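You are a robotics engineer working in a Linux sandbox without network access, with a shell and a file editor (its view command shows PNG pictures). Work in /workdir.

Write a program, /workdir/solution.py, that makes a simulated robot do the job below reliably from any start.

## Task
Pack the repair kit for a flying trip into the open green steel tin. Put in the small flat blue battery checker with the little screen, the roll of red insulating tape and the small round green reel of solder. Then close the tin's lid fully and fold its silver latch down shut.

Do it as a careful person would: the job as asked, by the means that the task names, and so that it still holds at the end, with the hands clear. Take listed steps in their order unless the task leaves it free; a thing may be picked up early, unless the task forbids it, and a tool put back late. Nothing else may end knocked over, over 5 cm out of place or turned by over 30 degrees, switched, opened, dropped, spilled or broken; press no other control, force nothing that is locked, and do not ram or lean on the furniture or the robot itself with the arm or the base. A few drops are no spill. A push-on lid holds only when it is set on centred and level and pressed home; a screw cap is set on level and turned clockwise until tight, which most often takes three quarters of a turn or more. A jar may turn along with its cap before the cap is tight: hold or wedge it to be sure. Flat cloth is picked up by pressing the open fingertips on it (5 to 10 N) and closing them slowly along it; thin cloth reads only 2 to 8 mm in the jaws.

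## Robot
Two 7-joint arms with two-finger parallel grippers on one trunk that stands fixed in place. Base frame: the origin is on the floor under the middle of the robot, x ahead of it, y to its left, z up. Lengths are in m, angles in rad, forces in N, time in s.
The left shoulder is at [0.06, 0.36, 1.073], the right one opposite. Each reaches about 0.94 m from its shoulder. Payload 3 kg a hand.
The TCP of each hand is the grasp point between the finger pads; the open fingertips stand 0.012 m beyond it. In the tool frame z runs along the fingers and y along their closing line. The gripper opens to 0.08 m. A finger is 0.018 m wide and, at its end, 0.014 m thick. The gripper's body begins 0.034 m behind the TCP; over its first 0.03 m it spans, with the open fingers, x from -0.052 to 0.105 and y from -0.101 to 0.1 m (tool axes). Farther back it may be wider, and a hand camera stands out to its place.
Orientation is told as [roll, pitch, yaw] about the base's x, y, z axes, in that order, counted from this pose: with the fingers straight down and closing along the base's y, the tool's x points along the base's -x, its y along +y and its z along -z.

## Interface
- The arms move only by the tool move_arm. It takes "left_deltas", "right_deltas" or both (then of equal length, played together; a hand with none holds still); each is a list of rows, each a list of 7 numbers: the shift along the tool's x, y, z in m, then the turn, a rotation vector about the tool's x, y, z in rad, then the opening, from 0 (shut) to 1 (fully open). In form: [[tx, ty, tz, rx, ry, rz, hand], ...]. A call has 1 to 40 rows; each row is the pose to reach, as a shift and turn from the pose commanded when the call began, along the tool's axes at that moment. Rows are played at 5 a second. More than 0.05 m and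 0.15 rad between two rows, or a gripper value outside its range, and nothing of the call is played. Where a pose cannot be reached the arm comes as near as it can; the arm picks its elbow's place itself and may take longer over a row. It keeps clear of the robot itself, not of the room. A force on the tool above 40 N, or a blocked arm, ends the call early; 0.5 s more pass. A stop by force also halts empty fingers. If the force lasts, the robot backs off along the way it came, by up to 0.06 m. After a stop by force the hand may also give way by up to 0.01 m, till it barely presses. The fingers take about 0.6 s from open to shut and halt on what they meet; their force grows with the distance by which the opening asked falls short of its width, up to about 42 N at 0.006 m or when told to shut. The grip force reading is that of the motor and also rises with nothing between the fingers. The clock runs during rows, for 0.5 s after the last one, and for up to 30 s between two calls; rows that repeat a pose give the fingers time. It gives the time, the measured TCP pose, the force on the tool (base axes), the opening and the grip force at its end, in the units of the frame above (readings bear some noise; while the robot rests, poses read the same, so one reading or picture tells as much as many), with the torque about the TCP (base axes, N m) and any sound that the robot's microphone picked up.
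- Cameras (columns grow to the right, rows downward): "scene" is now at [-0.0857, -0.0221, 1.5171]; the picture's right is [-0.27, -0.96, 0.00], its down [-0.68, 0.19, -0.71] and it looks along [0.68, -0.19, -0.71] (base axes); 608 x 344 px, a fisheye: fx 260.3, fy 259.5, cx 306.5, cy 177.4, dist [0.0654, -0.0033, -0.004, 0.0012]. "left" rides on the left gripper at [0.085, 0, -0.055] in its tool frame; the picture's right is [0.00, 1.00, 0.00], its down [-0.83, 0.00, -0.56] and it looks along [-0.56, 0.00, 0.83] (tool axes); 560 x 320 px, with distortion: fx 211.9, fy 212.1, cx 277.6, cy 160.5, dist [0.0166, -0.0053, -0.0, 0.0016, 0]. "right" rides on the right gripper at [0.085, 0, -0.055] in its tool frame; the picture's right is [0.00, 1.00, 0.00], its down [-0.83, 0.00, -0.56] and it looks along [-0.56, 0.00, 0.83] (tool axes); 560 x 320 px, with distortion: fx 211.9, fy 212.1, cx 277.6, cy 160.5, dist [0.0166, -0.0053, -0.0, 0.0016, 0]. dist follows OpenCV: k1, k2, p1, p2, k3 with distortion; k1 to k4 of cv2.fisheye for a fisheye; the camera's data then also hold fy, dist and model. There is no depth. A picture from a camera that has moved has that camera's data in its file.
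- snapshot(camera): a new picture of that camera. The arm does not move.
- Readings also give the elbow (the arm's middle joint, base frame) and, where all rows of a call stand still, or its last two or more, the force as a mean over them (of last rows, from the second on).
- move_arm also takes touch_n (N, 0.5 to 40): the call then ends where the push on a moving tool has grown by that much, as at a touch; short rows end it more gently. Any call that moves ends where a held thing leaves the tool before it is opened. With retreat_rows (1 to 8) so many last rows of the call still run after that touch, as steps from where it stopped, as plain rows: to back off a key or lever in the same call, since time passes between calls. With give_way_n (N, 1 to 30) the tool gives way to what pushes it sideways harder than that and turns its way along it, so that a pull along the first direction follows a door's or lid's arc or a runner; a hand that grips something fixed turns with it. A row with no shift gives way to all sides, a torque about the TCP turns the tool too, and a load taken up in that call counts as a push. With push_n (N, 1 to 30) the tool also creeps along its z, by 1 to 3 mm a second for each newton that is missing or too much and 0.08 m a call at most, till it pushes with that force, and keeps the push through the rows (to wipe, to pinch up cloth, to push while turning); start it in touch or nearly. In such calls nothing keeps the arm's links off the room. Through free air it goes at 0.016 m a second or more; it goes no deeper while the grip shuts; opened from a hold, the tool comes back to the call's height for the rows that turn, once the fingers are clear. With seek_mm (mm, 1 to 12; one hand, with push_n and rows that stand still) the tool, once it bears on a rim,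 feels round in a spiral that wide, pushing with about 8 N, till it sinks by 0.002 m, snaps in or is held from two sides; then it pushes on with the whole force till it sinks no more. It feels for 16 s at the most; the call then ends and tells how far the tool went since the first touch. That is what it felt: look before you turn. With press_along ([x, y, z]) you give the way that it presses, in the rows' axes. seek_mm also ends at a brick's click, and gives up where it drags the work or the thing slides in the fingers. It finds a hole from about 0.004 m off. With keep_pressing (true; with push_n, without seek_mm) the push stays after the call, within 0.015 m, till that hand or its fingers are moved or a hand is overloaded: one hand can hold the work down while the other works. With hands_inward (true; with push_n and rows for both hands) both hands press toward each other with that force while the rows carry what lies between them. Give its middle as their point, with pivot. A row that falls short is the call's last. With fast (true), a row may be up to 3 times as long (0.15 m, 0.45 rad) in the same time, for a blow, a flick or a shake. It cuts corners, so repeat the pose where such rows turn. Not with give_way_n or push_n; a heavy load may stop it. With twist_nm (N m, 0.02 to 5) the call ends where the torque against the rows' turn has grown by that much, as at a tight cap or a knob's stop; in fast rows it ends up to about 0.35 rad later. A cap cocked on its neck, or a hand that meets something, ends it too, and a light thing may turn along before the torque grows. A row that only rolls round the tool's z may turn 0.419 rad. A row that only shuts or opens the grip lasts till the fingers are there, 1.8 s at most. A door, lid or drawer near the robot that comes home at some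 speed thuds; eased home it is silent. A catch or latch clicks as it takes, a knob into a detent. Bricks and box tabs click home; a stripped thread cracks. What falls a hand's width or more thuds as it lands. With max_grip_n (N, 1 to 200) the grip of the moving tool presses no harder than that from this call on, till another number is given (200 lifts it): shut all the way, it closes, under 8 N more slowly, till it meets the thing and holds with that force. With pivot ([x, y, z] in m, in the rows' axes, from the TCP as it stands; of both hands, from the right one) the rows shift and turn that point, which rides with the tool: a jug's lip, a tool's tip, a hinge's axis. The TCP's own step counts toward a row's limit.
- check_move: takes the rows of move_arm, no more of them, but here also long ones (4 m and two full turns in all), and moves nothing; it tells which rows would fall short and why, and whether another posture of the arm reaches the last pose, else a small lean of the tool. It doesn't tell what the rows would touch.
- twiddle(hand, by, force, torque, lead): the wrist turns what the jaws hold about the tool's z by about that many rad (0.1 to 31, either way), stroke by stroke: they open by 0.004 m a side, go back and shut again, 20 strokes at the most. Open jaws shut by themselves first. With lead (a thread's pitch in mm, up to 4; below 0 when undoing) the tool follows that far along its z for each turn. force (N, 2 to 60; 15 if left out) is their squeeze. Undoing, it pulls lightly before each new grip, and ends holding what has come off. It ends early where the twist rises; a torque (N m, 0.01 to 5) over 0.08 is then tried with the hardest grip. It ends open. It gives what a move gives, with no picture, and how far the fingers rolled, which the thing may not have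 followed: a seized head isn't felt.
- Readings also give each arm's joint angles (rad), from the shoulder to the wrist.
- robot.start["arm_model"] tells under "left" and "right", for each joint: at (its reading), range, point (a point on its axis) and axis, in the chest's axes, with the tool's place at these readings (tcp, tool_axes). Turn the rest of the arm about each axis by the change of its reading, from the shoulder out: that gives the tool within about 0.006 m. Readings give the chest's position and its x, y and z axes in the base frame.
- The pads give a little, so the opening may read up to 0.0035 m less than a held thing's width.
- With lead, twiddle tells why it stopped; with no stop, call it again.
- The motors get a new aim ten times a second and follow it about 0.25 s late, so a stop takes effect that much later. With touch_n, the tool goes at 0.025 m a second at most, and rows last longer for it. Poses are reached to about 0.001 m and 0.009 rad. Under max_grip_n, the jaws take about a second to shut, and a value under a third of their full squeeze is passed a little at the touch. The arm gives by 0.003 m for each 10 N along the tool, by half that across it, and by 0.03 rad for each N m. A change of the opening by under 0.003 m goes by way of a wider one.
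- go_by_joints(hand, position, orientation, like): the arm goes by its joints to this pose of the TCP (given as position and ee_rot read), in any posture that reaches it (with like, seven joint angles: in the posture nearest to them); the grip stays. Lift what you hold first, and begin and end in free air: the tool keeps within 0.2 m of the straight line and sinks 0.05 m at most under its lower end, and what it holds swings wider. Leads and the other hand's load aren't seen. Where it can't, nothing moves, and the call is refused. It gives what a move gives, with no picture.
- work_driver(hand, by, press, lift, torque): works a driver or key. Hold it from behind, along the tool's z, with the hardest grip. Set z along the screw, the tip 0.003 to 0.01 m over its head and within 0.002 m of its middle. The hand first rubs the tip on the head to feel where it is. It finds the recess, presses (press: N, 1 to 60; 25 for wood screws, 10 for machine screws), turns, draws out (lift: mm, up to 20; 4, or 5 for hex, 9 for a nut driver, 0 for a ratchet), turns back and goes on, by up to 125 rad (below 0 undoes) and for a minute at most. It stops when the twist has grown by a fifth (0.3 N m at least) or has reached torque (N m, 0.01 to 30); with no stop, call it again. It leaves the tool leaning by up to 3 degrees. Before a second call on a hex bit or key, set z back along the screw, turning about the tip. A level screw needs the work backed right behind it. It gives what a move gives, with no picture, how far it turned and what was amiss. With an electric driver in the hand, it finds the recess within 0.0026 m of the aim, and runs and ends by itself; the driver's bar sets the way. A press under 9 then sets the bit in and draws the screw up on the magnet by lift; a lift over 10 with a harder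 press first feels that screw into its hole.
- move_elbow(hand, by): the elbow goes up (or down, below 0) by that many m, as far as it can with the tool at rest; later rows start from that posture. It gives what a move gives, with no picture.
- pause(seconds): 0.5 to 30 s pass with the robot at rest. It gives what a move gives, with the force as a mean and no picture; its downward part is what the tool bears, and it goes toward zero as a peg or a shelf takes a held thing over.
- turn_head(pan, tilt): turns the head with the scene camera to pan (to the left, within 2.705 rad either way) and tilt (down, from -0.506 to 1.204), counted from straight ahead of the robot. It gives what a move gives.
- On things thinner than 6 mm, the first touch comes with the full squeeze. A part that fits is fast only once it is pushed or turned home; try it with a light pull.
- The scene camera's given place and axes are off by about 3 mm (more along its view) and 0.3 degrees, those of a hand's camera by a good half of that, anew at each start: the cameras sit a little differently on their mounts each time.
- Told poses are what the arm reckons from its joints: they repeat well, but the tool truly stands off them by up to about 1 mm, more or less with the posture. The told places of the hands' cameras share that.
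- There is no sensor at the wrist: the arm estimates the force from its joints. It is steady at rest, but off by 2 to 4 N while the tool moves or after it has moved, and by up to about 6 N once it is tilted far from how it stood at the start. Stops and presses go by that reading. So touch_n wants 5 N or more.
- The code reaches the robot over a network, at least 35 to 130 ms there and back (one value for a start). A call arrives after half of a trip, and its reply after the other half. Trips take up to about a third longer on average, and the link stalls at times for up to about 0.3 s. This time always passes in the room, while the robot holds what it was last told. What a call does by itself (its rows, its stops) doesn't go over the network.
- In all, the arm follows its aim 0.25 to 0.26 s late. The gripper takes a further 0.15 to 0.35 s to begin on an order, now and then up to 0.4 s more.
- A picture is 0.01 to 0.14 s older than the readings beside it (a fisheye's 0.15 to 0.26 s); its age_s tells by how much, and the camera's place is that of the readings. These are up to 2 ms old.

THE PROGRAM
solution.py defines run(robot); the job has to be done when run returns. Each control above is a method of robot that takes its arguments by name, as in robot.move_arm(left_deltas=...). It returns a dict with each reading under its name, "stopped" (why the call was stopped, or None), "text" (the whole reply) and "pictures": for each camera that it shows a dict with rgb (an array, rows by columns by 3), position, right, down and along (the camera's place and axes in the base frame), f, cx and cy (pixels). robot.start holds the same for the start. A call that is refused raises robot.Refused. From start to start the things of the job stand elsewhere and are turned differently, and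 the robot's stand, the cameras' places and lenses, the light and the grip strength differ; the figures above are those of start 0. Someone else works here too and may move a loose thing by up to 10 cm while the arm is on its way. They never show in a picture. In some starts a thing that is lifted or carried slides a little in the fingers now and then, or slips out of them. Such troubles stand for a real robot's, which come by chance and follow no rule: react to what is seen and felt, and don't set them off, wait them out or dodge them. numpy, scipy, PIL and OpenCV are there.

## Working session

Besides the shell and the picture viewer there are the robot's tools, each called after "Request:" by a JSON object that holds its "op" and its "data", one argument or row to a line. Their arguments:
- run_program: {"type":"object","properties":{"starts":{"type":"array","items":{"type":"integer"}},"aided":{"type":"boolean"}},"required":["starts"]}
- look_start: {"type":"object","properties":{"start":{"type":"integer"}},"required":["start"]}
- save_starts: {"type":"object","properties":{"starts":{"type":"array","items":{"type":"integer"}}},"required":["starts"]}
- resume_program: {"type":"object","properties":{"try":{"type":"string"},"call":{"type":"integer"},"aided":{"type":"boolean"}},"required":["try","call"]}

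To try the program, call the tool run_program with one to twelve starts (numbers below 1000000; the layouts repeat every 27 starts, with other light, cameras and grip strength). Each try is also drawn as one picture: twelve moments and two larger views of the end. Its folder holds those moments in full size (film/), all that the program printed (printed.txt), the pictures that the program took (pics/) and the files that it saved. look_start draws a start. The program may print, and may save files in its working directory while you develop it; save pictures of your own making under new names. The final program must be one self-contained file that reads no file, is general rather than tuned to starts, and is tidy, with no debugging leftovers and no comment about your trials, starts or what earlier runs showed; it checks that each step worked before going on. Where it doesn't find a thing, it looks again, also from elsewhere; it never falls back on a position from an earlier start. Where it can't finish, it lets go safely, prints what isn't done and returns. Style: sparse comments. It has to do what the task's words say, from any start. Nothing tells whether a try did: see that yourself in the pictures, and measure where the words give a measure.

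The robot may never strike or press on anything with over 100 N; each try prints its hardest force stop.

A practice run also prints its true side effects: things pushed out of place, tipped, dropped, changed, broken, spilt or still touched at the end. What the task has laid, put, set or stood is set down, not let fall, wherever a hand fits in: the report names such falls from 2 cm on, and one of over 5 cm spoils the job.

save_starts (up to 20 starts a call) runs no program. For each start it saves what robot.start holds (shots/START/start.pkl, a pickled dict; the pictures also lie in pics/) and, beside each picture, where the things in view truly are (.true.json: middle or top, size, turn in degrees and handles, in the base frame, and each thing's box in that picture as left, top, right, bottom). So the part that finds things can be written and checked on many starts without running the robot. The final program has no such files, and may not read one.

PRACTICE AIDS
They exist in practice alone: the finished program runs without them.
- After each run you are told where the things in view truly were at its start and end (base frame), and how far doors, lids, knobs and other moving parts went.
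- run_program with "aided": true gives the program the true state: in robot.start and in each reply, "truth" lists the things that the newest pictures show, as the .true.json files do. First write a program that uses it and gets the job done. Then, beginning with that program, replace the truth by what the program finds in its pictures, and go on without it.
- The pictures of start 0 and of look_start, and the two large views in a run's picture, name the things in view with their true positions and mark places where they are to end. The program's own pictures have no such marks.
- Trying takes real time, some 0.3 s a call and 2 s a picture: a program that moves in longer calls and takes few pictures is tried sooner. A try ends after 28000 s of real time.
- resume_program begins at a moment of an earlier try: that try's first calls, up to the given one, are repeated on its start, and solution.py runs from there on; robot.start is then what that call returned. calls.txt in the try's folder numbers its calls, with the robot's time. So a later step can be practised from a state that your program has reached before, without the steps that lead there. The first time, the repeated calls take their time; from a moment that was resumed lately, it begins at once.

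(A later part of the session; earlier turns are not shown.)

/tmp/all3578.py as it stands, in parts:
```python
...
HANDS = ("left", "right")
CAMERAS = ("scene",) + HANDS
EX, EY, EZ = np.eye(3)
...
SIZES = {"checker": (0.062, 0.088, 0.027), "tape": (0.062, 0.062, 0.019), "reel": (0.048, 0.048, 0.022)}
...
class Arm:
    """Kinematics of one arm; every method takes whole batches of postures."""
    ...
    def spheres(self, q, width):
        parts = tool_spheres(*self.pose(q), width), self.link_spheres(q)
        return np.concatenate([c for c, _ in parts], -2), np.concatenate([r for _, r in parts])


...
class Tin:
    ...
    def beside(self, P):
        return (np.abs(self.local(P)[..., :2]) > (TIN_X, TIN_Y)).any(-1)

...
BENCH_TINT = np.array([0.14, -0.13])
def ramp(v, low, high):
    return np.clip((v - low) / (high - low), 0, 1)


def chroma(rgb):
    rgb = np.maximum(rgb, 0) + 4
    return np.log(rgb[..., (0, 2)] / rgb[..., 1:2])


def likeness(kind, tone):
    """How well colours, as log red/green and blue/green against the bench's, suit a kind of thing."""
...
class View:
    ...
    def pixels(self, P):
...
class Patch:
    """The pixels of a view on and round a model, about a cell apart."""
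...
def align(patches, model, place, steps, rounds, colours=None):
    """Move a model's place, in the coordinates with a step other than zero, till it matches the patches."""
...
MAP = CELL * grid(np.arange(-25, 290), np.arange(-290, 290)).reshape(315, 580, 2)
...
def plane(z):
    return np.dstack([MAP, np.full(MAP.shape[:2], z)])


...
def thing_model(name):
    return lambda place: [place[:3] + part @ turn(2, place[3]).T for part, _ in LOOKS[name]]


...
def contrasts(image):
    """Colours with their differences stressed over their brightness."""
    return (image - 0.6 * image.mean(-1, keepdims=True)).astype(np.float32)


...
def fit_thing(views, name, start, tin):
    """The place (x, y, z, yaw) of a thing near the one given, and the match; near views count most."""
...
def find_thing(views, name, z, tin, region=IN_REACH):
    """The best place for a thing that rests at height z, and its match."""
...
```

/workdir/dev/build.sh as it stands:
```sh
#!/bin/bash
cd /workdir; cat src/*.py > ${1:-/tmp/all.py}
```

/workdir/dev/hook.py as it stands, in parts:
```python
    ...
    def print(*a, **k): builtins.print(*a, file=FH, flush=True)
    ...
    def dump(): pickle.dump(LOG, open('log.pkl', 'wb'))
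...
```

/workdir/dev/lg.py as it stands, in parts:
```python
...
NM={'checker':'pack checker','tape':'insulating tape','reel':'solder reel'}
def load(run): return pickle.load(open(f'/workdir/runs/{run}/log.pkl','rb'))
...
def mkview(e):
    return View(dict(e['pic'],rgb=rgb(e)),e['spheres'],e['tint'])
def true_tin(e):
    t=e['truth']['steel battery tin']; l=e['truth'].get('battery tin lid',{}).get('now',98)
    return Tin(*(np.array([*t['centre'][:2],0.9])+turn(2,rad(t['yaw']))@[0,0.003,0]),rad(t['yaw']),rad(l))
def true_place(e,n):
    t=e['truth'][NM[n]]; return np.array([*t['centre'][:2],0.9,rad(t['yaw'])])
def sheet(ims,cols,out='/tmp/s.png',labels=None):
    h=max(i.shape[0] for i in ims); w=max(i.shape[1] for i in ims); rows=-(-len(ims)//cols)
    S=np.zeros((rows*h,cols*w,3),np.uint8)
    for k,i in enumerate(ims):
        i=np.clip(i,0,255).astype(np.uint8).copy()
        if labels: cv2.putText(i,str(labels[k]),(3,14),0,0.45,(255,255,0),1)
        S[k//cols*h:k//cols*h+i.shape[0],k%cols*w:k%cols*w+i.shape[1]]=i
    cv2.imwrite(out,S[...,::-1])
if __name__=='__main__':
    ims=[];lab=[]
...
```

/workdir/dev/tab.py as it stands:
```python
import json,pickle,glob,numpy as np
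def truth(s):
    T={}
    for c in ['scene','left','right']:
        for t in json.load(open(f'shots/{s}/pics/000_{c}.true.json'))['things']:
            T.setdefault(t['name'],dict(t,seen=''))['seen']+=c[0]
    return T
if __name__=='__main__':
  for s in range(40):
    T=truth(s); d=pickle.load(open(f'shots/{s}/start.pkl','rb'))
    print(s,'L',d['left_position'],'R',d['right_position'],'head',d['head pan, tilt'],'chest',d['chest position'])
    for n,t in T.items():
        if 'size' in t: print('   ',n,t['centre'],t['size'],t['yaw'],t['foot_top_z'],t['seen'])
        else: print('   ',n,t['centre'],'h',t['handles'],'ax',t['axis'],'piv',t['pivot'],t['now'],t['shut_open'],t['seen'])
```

View /tmp/s.png

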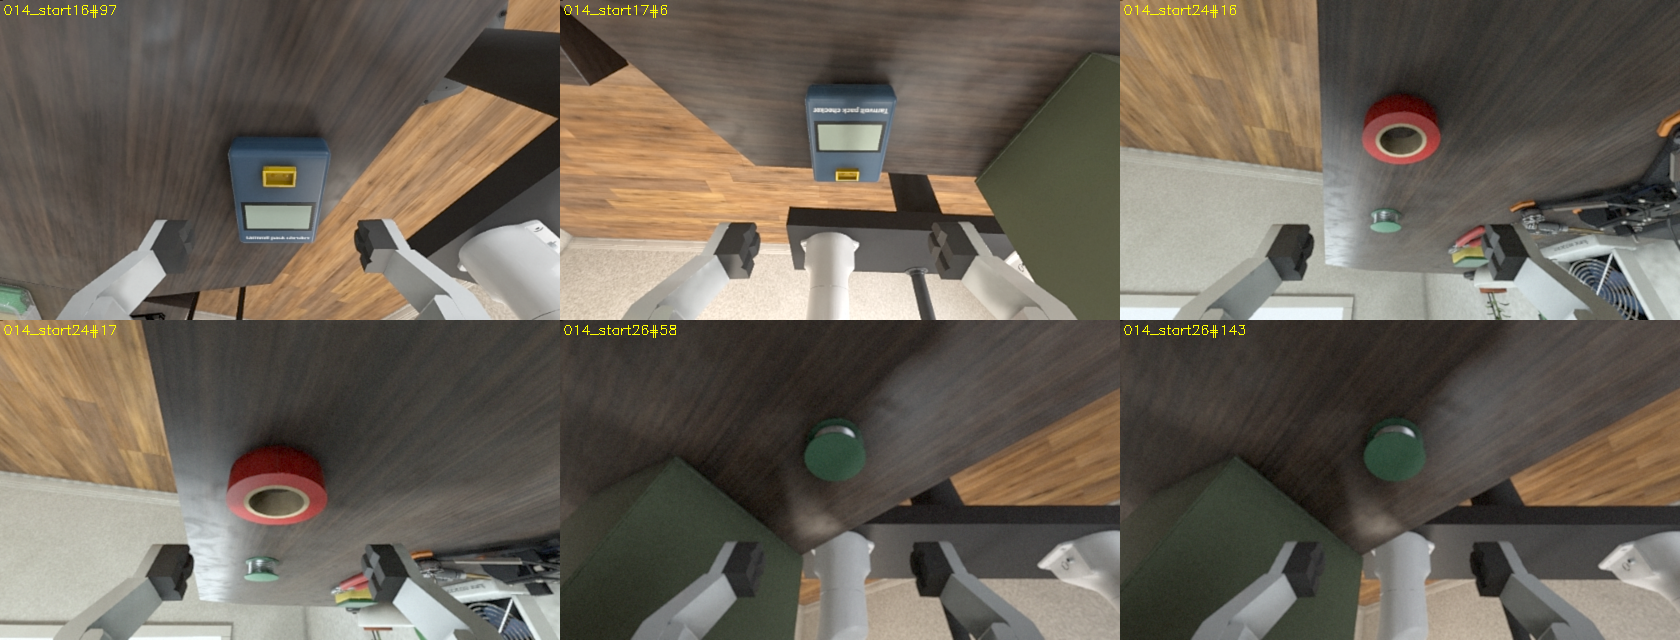

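```bash
cd /workdir && cat > dev/dataset.py <<'E'
# builds /tmp/ds.pkl : views (entries) with truth, from logs and saved starts
exec(open('/workdir/dev/lg.py').read().split("if __name__")[0])
from tab import truth
rng=np.random.default_rng(0)
D=[]
for r in sorted(glob.glob('/workdir/runs/0*_start*/log.pkl')):
    r=r.split('/')[-2]; L=load(r); last={}
    for k,e in enumerate(L):
        if 'steel battery tin' not in e['truth']: continue
        key=(e['cam'],tuple(np.round(np.array(e['pic']['position'])/0.02)),tuple(np.round(np.array(e['pic']['along'])/0.2)))
        if key in last: continue
        last[key]=1
        D.append(dict(e,id=f'{r}#{k}'))
print(len(D))
for s in range(40):
    st=pickle.load(open(f'/workdir/shots/{s}/start.pkl','rb')); arms={h:Arm(h,st) for h in HANDS}
    sp=[arms[h].spheres(np.array(st[h+'_joint angles']),0.08) for h in HANDS]
    sp=np.vstack([c for c,_ in sp]),np.concatenate([r for _,r in sp]); os.chdir('/workdir'); T=truth(s)
    for c in CAMERAS:
        pic=dict(st['pictures'][c]); pic['rgb']=cv2.imencode('.png',np.asarray(pic['rgb']))[1]
        D.append(dict(cam=c,pic=pic,spheres=sp,tint=BENCH_TINT,truth=T,id=f's{s}{c[0]}',held=None))
pickle.dump(D,open('/tmp/ds.pkl','wb')); print(len(D))
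E
python3 dev/dataset.py; cat > dev/fit_test.py <<'E'
exec(open('/workdir/dev/lg.py').read().split("if __name__")[0])
from multiprocessing import Pool
D=pickle.load(open('/tmp/ds.pkl','rb'))
if len(sys.argv)>1 and sys.argv[1].endswith('.py'): exec(open(sys.argv[1]).read())
cv2.setNumThreads(1)
def one(i):
    e=D[i]; rng=np.random.default_rng(i); out=[]
    v=mkview(e); tin=true_tin(e)
    for n in NM:
        t=e['truth'].get(NM[n])
        if not t: continue
        p=true_place(e,n)
        if abs(t['centre'][2]-0.9-SIZES[n][2]/2)<0.003 and tin.beside(p[:3]) and not (e['held'] and e['held'][0]==n):
            pa=Patch(v,v.rgb,thing_model(n)(p)[:1],0.002,0.011,tin)
            if pa.share>0.7 and len(pa.rays)>60:
                q,m=fit_thing([v],n,p+rng.normal(size=4)*[.003,.003,0,.06*(n=='checker')],tin)
                out.append(('true',e['id'],n,e['cam'],pa.far,m,np.linalg.norm((q-p)[:2])*1000,abs(np.degrees(q[3]-p[3]))))
        if e['id'][0]=='s' or i%3==0:
            q,m=find_thing([v],n,0.9,tin,(np.linalg.norm(MAP-p[:2],axis=-1)>0.07)&tin.beside(plane(0.9)))
            if q is not None and np.linalg.norm(q[:2]-p[:2])>0.04 and not (e['held'] and e['held'][0]==n): out.append(('false',e['id'],n,e['cam'],np.linalg.norm(q[:3]-v.eye),m,q))
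    return out
if __name__=='__main__':
    t0=time.time()
    with Pool(2) as P: R=[x for o in P.map(one,range(len(D)),8) for x in o]
    pickle.dump(R,open('/tmp/R.pkl','wb'))
    for n in NM:
        for lab,f in (('near',lambda r:r[4]<0.27),('mid',lambda r:r[4]>=0.27 and r[3]!='scene'),('scene',lambda r:r[3]=='scene')):
            T=[r for r in R if r[0]=='true' and r[2]==n and f(r)]; F=[r for r in R if r[0]=='false' and r[2]==n and f(r)]
            m=np.array([r[5] for r in T]); er=np.array([r[6] for r in T]); fm=np.sort([r[5] for r in F])[::-1]
            print(n,lab,len(T),'m pct 2/10/50',np.percentile(m,[2,10,50]).round(2),'err 50/90/98',np.percentile(er[m>.5],[50,90,98]).round(1),'yaw',np.percentile([r[7] for r in T if r[5]>.5],[50,98]).round(1),'false',fm[:5].round(2))
            print('     low',[(r[1].replace('_start','s'),round(r[5],2)) for r in sorted(T,key=lambda r:r[5])[:7] if r[5]<.6],'hi',[(r[1].replace('_start','s'),round(r[5],2)) for r in sorted(F,key=lambda r:-r[5])[:4] if r[5]>.3])
    print(time.time()-t0)
E
OMP_NUM_THREADS=1 OPENBLAS_NUM_THREADS=1 python3 dev/fit_test.py | sed 's/np.float64//g'
```

```text
Traceback (most recent call last):
  File "/workdir/dev/dataset.py", line 9, in <module>
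    if 'steel battery tin' not in e['truth']: continue
                                  ~^^^^^^^^^
TypeError: list indices must be integers or slices, not str
Traceback (most recent call last):
  File "/workdir/dev/fit_test.py", line 3, in <module>
    D=pickle.load(open('/tmp/ds.pkl','rb'))
                  ~~~~^^^^^^^^^^^^^^^^^^^^
FileNotFoundError: [Errno 2] No such file or directory: '/tmp/ds.pkl'
```

```bash
cd /workdir && sed -i "s#runs/0\*_start#runs/01[3-9]_start#" dev/dataset.py && python3 dev/dataset.py && OMP_NUM_THREADS=1 OPENBLAS_NUM_THREADS=1 python3 dev/fit_test.py | sed 's/np.float64//g'
```

```text
297
417
checker near 41 m pct 2/10/50 [0.2  0.7  0.89] err 50/90/98 [1.6 3.4 4.1] yaw [0.4 1.1] false [0.15]
     low [('014s24#7', (0.01)), ('014s17#6', (0.25)), ('014s16#77', (0.39))] hi []
checker mid 112 m pct 2/10/50 [0.74 0.82 0.94] err 50/90/98 [3.2 7.8 9.5] yaw [0.4 1.7] false [0.26 0.23 0.19 0.19 0.18]
     low [('s35l', (0.21)), ('s27r', (0.56))] hi []
checker scene 64 m pct 2/10/50 [0.63 0.78 0.89] err 50/90/98 [ 7.9 11.7 17.4] yaw [0.6 2. ] false [0.26 0.25 0.25 0.22 0.22]
     low [('s10s', (0.12))] hi []
tape near 46 m pct 2/10/50 [0.   0.73 1.  ] err 50/90/98 [1.9 3.6 4.6] yaw [0. 0.] false [0.12 0.11]
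     low [('014s17#67', (0.0)), ('014s7#17', (0.0)), ('014s24#17', (0.09)), ('014s24#16', (0.59))] hi []
tape mid 125 m pct 2/10/50 [0.88 0.92 0.95] err 50/90/98 [2.6 5.5 7.7] yaw [0. 0.] false [0.54 0.33 0.3  0.23 0.2 ]
     low [('014s17#70', (0.0))] hi [('014s2#18', (0.54)), ('014s22#19', (0.33))]
tape scene 65 m pct 2/10/50 [0.66 0.88 0.9 ] err 50/90/98 [ 7.2 12.5 14.4] yaw [0. 0.] false [0.34 0.31 0.31 0.3  0.29]
     low [('014s26#5', (0.0))] hi [('s5s', (0.34)), ('s24s', (0.31)), ('014s4#5', (0.31)), ('s34s', (0.3))]
reel near 50 m pct 2/10/50 [0.03 0.79 1.  ] err 50/90/98 [2.1 3.9 6.3] yaw [0. 0.] false []
     low [('014s26#58', (0.01)), ('014s26#62', (0.03)), ('014s4#47', (0.49)), ('014s26#54', (0.55))] hi []
reel mid 134 m pct 2/10/50 [0.51 0.85 0.95] err 50/90/98 [3.1 5.6 7. ] yaw [0. 0.] false [0.56 0.49 0.41 0.4  0.38]
     low [('014s8#46', (0.0)), ('014s24#17', (0.16)), ('014s26#12', (0.44)), ('014s26#3', (0.54))] hi [('s26l', (0.56)), ('s25l', (0.49)), ('014s22#27', (0.41)), ('s22l', (0.4))]
reel scene 65 m pct 2/10/50 [0.49 0.55 0.77] err 50/90/98 [ 7.2 11.8 14.1] yaw [0. 0.] false [0.21 0.14 0.14 0.14 0.1 ]
     low [('014s16#5', (0.45)), ('014s12#0', (0.49)), ('s12s', (0.49)), ('s27s', (0.49)), ('014s16#0', (0.53)), ('s16s', (0.53)), ('s23s', (0.55))] hi []
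136.4863727092743
```

```bash
cd /workdir && cat > /tmp/v1.py <<'E'
def marks(view, name):
    """Images that bring out a thing, whatever lies round it."""
    light = np.log(view.light / view.bench_light + 0.3)
    return np.dstack([likeness(name, view.tone), likeness("port", view.tone) * (name == "checker") * 0.3, 0.25 * light]).astype(np.float32)

def paint(self, parts, colours=None):
        layers, weights = self.layers(parts), np.ones(len(self.rays))
        fixed = colours is not None
        for _ in range(1 if fixed else 2):
            if not fixed:
                A = layers.T * weights
                colours = np.linalg.solve(A @ layers + 0.1 * np.eye(len(A)), A @ self.values + 0.1 * self.values.mean(0))
            rest = self.values - layers @ colours
            weights = 1 / (1 + (rest ** 2).sum(-1) / 0.5 ** 2)
        return colours, rest, weights / 0.5 ** 2
Patch.paint=paint
DBG=[]
def thing_match(patch, name, place):
    parts = thing_model(name)(place)
    colours, rest, _ = patch.paint(parts)
    counts = 1 - patch.layers(parts)[:, 1]
    values = patch.values[:, 0]
    explained = 1 - counts @ rest[:, 0] ** 2 / (counts @ (values - values.mean()) ** 2 + 1e-6)
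    own, port, light = colours.T
    suits = ramp(own[2] - own[0], 0.2, 0.7)
    if name == "checker":
        suits *= 0.5 + 0.5 * ramp(port[5], 0.03, 0.15) * ramp(light[4] - light[2], 0.02, 0.08)
    if name == "tape":
        suits *= ramp(own[2] - own[4], 0.1, 0.4)
    DBG.append((explained, colours))
    return suits * ramp(explained, 0.35, 0.8)

def fit_thing(views, name, start, tin):
    model, steps = thing_model(name), np.array([0.002, 0.002, 0, 0.05 * (name == "checker")])
    fits = [(start, 0.0, 0.1)]
    for view in views:
        place, image = start, marks(view, name)
        for cell, margin in ((0.005, 0.022), (0.002, 0.011)):
            patch = Patch(view, image, model(place)[:1], cell, margin, tin)
            if patch.share < 0.5 or len(patch.rays) < 40:
                break
            place = align([patch], model, place, steps * cell / 0.004, 6)
        else:
            fits.append((place, thing_match(patch, name, place), (patch.share / patch.far) ** 2))
    places, matches, weights = map(np.array, zip(*fits))
    return np.average(places, 0, weights * matches ** 2 + 1e-9), np.average(matches, 0, weights)
E
OMP_NUM_THREADS=1 OPENBLAS_NUM_THREADS=1 python3 dev/fit_test.py /tmp/v1.py | sed 's/np.float64//g'
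```

```text
checker near 41 m pct 2/10/50 [0.82 1.   1.  ] err 50/90/98 [1.5 2.9 3.6] yaw [0.3 0.6] false [0.14]
     low [('014s24#7', (0.12))] hi []
checker mid 112 m pct 2/10/50 [0.74 0.85 0.94] err 50/90/98 [2.7 6.7 8.6] yaw [0.6 2.8] false [0.46 0.46 0.46 0.46 0.46]
     low [('s35l', (0.0)), ('s27r', (0.44))] hi [('014s7#2', (0.46)), ('s7l', (0.46)), ('s31l', (0.46)), ('s6l', (0.46))]
checker scene 64 m pct 2/10/50 [0.43 0.49 0.72] err 50/90/98 [ 7.  10.9 14.8] yaw [0.7 4. ] false [0.43 0.43 0.43 0.43 0.42]
     low [('s35s', (0.35)), ('s7s', (0.43)), ('014s7#0', (0.43)), ('s33s', (0.43)), ('s36s', (0.44)), ('014s7#5', (0.45)), ('s6s', (0.48))] hi [('s37s', (0.43)), ('s24s', (0.43)), ('s28s', (0.43)), ('014s24#5', (0.43))]
tape near 46 m pct 2/10/50 [0.   0.95 1.  ] err 50/90/98 [2.  3.5 4.4] yaw [0. 0.] false [0.19 0.08]
     low [('014s17#67', (0.0)), ('014s7#17', (0.0))] hi []
tape mid 125 m pct 2/10/50 [0.83 0.92 0.95] err 50/90/98 [2.7 5.5 7.7] yaw [0. 0.] false [0.5  0.48 0.45 0.45 0.44]
     low [('014s17#70', (0.0))] hi [('014s2#18', (0.5)), ('s23l', (0.48)), ('s26r', (0.45)), ('014s4#61', (0.45))]
tape scene 65 m pct 2/10/50 [0.43 0.82 0.9 ] err 50/90/98 [ 7.  12.3 15.4] yaw [0. 0.] false [0.76 0.74 0.72 0.71 0.71]
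     low [('014s12#0', (0.43)), ('s12s', (0.43)), ('s39s', (0.44)), ('014s12#5', (0.47))] hi [('s23s', (0.76)), ('s35s', (0.74)), ('s18s', (0.72)), ('s29s', (0.71))]
reel near 50 m pct 2/10/50 [0.99 1.   1.  ] err 50/90/98 [1.8 3.5 4.2] yaw [0. 0.] false []
     low [] hi []
reel mid 134 m pct 2/10/50 [0.9  0.93 0.95] err 50/90/98 [2.8 5.3 7.2] yaw [0. 0.] false [0.95 0.95 0.95 0.95 0.95]
     low [('014s8#46', (0.0))] hi [('s5l', (0.95)), ('s39l', (0.95)), ('014s4#61', (0.95)), ('014s2#23', (0.95))]
reel scene 65 m pct 2/10/50 [0.23 0.89 0.9 ] err 50/90/98 [ 6.7 12.8 14. ] yaw [0. 0.] false [0.87 0.87 0.86 0.86 0.86]
     low [('s9s', (0.0)), ('s35s', (0.0))] hi [('014s26#0', (0.87)), ('s26s', (0.87)), ('s37s', (0.86)), ('s19s', (0.86))]
112.69744277000427
```

```bash
cd /workdir && cat > dev/show_false.py <<'E'
exec(open('/workdir/dev/lg.py').read().split("if __name__")[0])
D={e['id']:e for e in pickle.load(open('/tmp/ds.pkl','rb'))}; R=pickle.load(open('/tmp/R.pkl','rb'))
ims=[];lab=[]
for n in NM:
    F=sorted([r for r in R if r[0]=='false' and r[2]==n and r[3]!='scene'],key=lambda r:-r[5])[:14]+sorted([r for r in R if r[0]=='false' and r[2]==n and r[3]=='scene'],key=lambda r:-r[5])[:2]
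    for r in F:
        v=mkview(D[r[1]]); u=v.pixels(r[6][:3]+0.02*EZ); h=int(0.08*v.focal[0]/r[4])
        im=cv2.getRectSubPix(v.rgb,(2*h,2*h),tuple(map(float,u))); ims.append(255*(cv2.resize(im,(180,180),interpolation=cv2.INTER_CUBIC).clip(0,255)/255)**.7); lab.append(f"{n[0]} {r[1].replace('_start','s')} {r[5]:.2f}")
sheet(ims,8,labels=lab)
E
python3 dev/show_false.py
```

```text
(no output)
```

View /tmp/s.png

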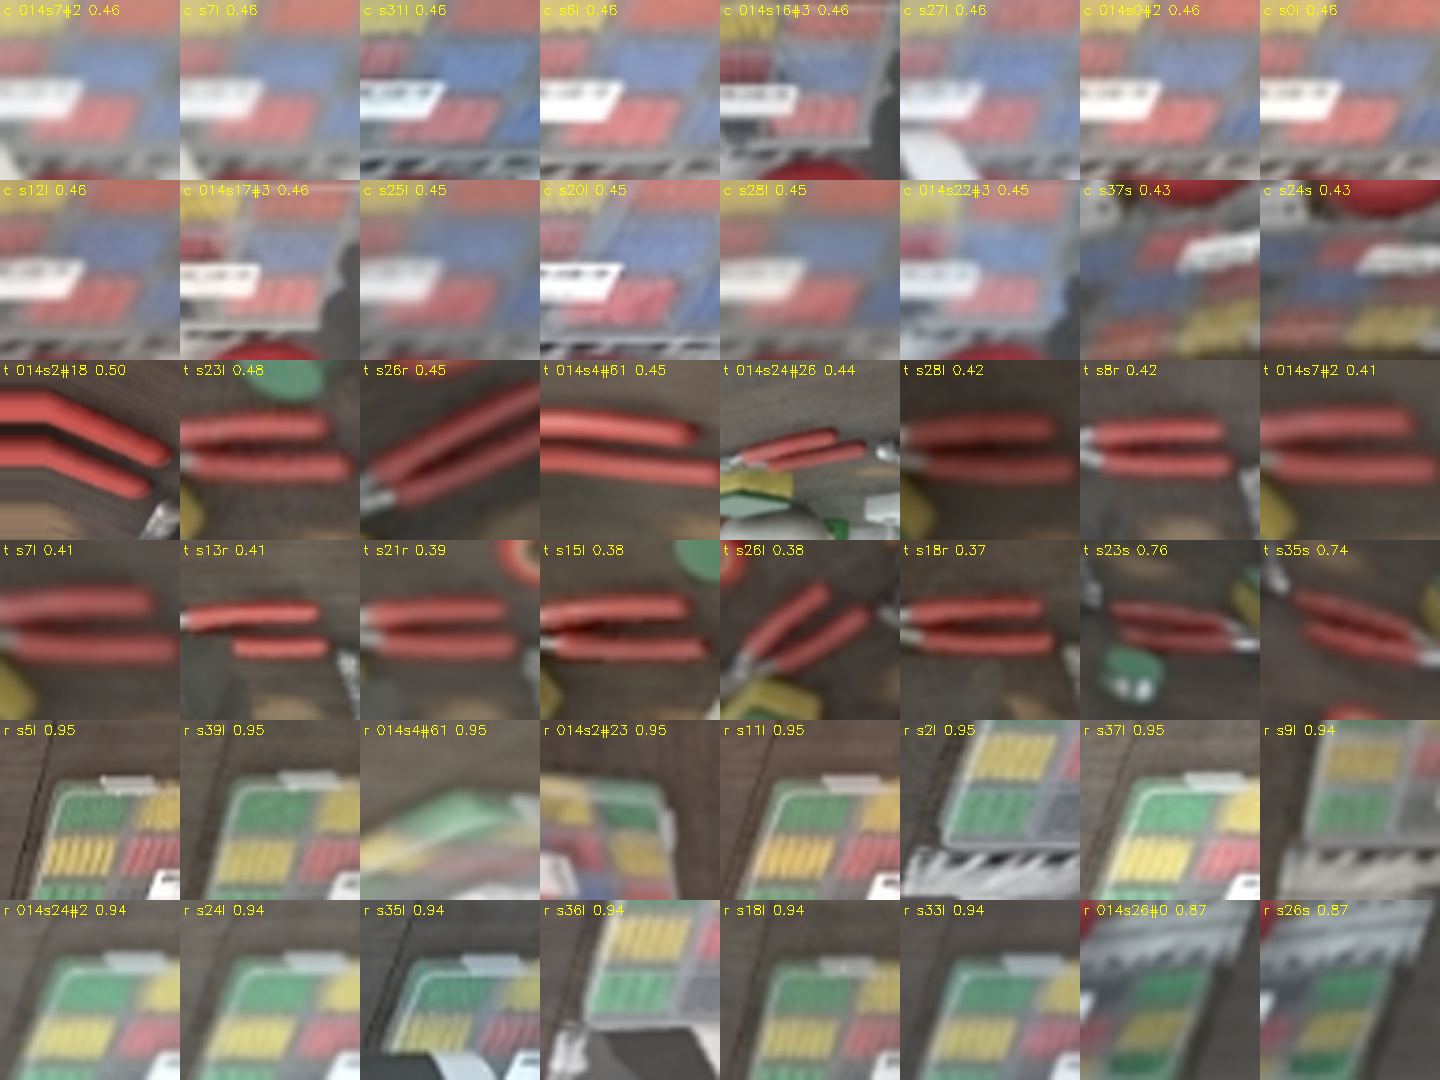

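```bash
cd /workdir && cat > /tmp/v2.py <<'E'
exec(open('/tmp/v1.py').read())
def plain(view):
    a, b = view.tone[..., 0], view.tone[..., 1]
    light = view.light / view.bench_light
    return (np.abs(a + b) < 0.13) & (b - a > -0.13) & (b - a < 0.33) & (light > 0.3) & (light < 2)
def marks(view, name):
    return np.dstack([likeness(name, view.tone), 0.01 * plain(view), 0.15 * view.rgb / view.bench_light]).astype(np.float32)
def thing_match(patch, name, place):
    parts, view = thing_model(name)(place), patch.view
    colours, rest, _ = patch.paint(parts)
    counts = 1 - patch.layers(parts)[:, 1]
    values = patch.values[:, 0]
    explained = 1 - counts @ rest[:, 0] ** 2 / (counts @ (values - values.mean()) ** 2 + 1e-6)
    rgb = colours[:, 2:] * view.bench_light / 0.15
    tone, light = chroma(rgb) - view.tint, rgb.mean(-1)
    suits = likeness(name, tone[2]) * (1 - likeness(name, tone[0]))
    det = 1
    if name == "checker":
        det = 0.5 + 0.5 * likeness("port", tone[5]) * ramp(light[4] / max(light[2], 1), 1.15, 1.5)
    if name == "tape":
        det = ramp(rgb[4, 0] / max(rgb[2, 0], 1), 0.9, 0.7) * ramp(rgb[3, 1] / max(rgb[2, 1], 1), 1.0, 1.3)
    DBG.append((explained, suits, det, 100*colours[0,1], rgb[3, 1] / max(rgb[2, 1], 1) if name=='tape' else 0))
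    return suits * det * ramp(explained, 0.3, 0.75) * ramp(100 * colours[0, 1], 0.2, 0.5)
E
OMP_NUM_THREADS=1 OPENBLAS_NUM_THREADS=1 python3 dev/fit_test.py /tmp/v2.py | sed 's/np.float64//g'
```

```text
checker near 41 m pct 2/10/50 [0.82 1.   1.  ] err 50/90/98 [1.5 3.  3.6] yaw [0.2 0.6] false [0.18]
     low [('014s24#7', (0.1))] hi []
checker mid 112 m pct 2/10/50 [0.82 0.89 0.94] err 50/90/98 [2.7 7.  8.8] yaw [0.5 2.7] false [0.37 0.36 0.33 0.33 0.31]
     low [('s35l', (0.0)), ('s27r', (0.44))] hi [('s21r', (0.37)), ('s32r', (0.36)), ('s38l', (0.33)), ('s39l', (0.33))]
checker scene 64 m pct 2/10/50 [0.59 0.68 0.85] err 50/90/98 [ 7.1 10.9 16.8] yaw [0.7 3.9] false [0.32 0.3  0.3  0.25 0.22]
     low [('s35s', (0.54)), ('s3s', (0.59)), ('014s3#0', (0.59))] hi [('s14s', (0.32))]
tape near 46 m pct 2/10/50 [0.   0.99 1.  ] err 50/90/98 [2.  3.5 4.4] yaw [0. 0.] false [0.11]
     low [('014s17#67', (0.0)), ('014s7#17', (0.0))] hi []
tape mid 125 m pct 2/10/50 [0.   0.29 0.89] err 50/90/98 [2.7 5.5 7.7] yaw [0. 0.] false [0.46 0.44 0.43 0.41 0.4 ]
     low [('014s12#4', (0.0)), ('014s17#70', (0.0)), ('s21r', (0.0)), ('s35l', (0.0)), ('014s26#3', (0.06)), ('014s2#4', (0.1)), ('s36r', (0.1))] hi [('014s3#4', (0.46)), ('014s24#26', (0.44)), ('014s4#46', (0.43)), ('s31r', (0.41))]
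tape scene 65 m pct 2/10/50 [0.   0.   0.16] err 50/90/98 [ 8.2 12.3 12.3] yaw [0. 0.] false [0.64 0.56 0.56 0.52 0.46]
     low [('013s1#0', (0.0)), ('014s0#0', (0.0)), ('014s0#5', (0.0)), ('014s12#0', (0.0)), ('014s12#5', (0.0)), ('014s17#0', (0.0)), ('014s17#5', (0.0))] hi [('s13s', (0.64)), ('s11s', (0.56)), ('s8s', (0.56)), ('s33s', (0.52))]
reel near 50 m pct 2/10/50 [0.99 1.   1.  ] err 50/90/98 [1.8 3.4 4.1] yaw [0. 0.] false []
     low [] hi []
reel mid 134 m pct 2/10/50 [0.78 0.93 0.95] err 50/90/98 [2.8 5.2 7. ] yaw [0. 0.] false [0.95 0.95 0.94 0.94 0.94]
     low [('014s8#46', (0.0)), ('s35l', (0.0)), ('014s24#17', (0.58))] hi [('014s2#23', (0.95)), ('014s4#46', (0.95)), ('014s0#33', (0.94)), ('s6l', (0.94))]
reel scene 65 m pct 2/10/50 [0.83 0.89 0.9 ] err 50/90/98 [ 6.7 12.9 14.8] yaw [0. 0.] false [0.86 0.86 0.86 0.85 0.85]
     low [('s9s', (0.0))] hi [('s39s', (0.86)), ('014s2#0', (0.86)), ('s2s', (0.86)), ('014s4#5', (0.85))]
126.59128594398499
```

```bash
cd /workdir && cat > /tmp/v3.py <<'E'
exec(open('/tmp/v1.py').read())
K=0.25
def marks(view, name):
    return np.dstack([K * view.rgb / view.bench_light, likeness(name, view.tone)]).astype(np.float32)
def thing_match(patch, name, place):
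    parts, view = thing_model(name)(place), patch.view
    colours, rest, _ = patch.paint(parts)
    counts = 1 - patch.layers(parts)[:, 1]
    rest, spread = (counts @ np.c_[np.minimum(contrasts(v[:, :3]) ** 2, K ** 2).sum(-1), v[:, 3] ** 2]
                    for v in (rest, patch.values - patch.values.mean(0)))
    by_picture, by_colour = 1 - rest / (spread + 1e-6)
    rgb = colours[:, :3] * view.bench_light / K
    tone, light = chroma(rgb) - view.tint, rgb.mean(-1)
    suits = likeness(name, tone[2]) * (1 - likeness(name, tone[0]))
    if name == "checker":
        suits *= 0.6 + 0.4 * likeness("port", tone[5]) * ramp(light[4] / max(light[2], 1), 1.15, 1.5)
    if name == "tape":
        suits *= ramp(rgb[4, 0] / max(rgb[2, 0], 1), 0.9, 0.7)
    return suits * max(ramp(by_picture, 0.35, 0.85), 0.85 * ramp(by_colour, 0.5, 0.85) * ramp(patch.far, 0.34, 0.26))
E
OMP_NUM_THREADS=1 OPENBLAS_NUM_THREADS=1 python3 dev/fit_test.py /tmp/v3.py | sed 's/np.float64//g'; python3 dev/lg.py 3 014_start24:7 014_start17:67,70 014_start7:17 014_start8:46 014_start26:5
```

```text
checker near 41 m pct 2/10/50 [0.69 0.85 0.92] err 50/90/98 [1.5 3.  3.7] yaw [0.2 0.6] false [0.17]
     low [('014s24#7', (0.06))] hi []
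checker mid 112 m pct 2/10/50 [0.74 0.83 0.94] err 50/90/98 [2.8 7.3 9. ] yaw [0.5 2.4] false [0.28 0.28 0.26 0.2  0.19]
     low [('s35l', (0.2)), ('s27r', (0.53))] hi []
checker scene 64 m pct 2/10/50 [0.56 0.78 0.89] err 50/90/98 [ 7.3 10.7 17.3] yaw [0.7 3.4] false [0.25 0.24 0.21 0.21 0.21]
     low [('s3s', (0.53)), ('014s3#0', (0.53))] hi []
tape near 46 m pct 2/10/50 [0.   0.79 1.  ] err 50/90/98 [2.  3.5 4.4] yaw [0. 0.] false [0.32 0.04 0.03]
     low [('014s17#67', (0.0)), ('014s7#17', (0.0))] hi [('014s22#19', (0.32))]
tape mid 125 m pct 2/10/50 [0.89 0.92 0.95] err 50/90/98 [2.6 5.5 7.6] yaw [0. 0.] false [0.47 0.25 0.2  0.2  0.18]
     low [('014s17#70', (0.0))] hi [('014s2#18', (0.47))]
tape scene 65 m pct 2/10/50 [0.59 0.89 0.9 ] err 50/90/98 [ 7.1 12.3 15. ] yaw [0. 0.] false [0.3  0.27 0.27 0.24 0.19]
     low [('s39s', (0.57)), ('s12s', (0.59)), ('014s12#0', (0.59))] hi [('014s4#5', (0.3))]
reel near 50 m pct 2/10/50 [0.84 0.89 1.  ] err 50/90/98 [1.7 3.4 4. ] yaw [0. 0.] false []
     low [('014s4#47', (0.5))] hi []
reel mid 134 m pct 2/10/50 [0.65 0.85 0.95] err 50/90/98 [2.8 5.  6.9] yaw [0. 0.] false [0.5  0.41 0.41 0.34 0.3 ]
     low [('014s8#46', (0.0)), ('014s24#17', (0.22)), ('014s26#12', (0.57))] hi [('s26l', (0.5)), ('s19r', (0.41)), ('s28r', (0.41)), ('014s22#27', (0.34))]
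reel scene 65 m pct 2/10/50 [0.39 0.51 0.75] err 50/90/98 [ 6.3 12.9 14.7] yaw [0. 0.] false [0.1  0.08 0.07 0.05 0.05]
     low [('s9s', (0.0)), ('014s16#5', (0.36)), ('s16s', (0.46)), ('014s16#0', (0.46)), ('014s12#0', (0.5)), ('s12s', (0.5)), ('s27s', (0.51))] hi []
127.14115071296692
```

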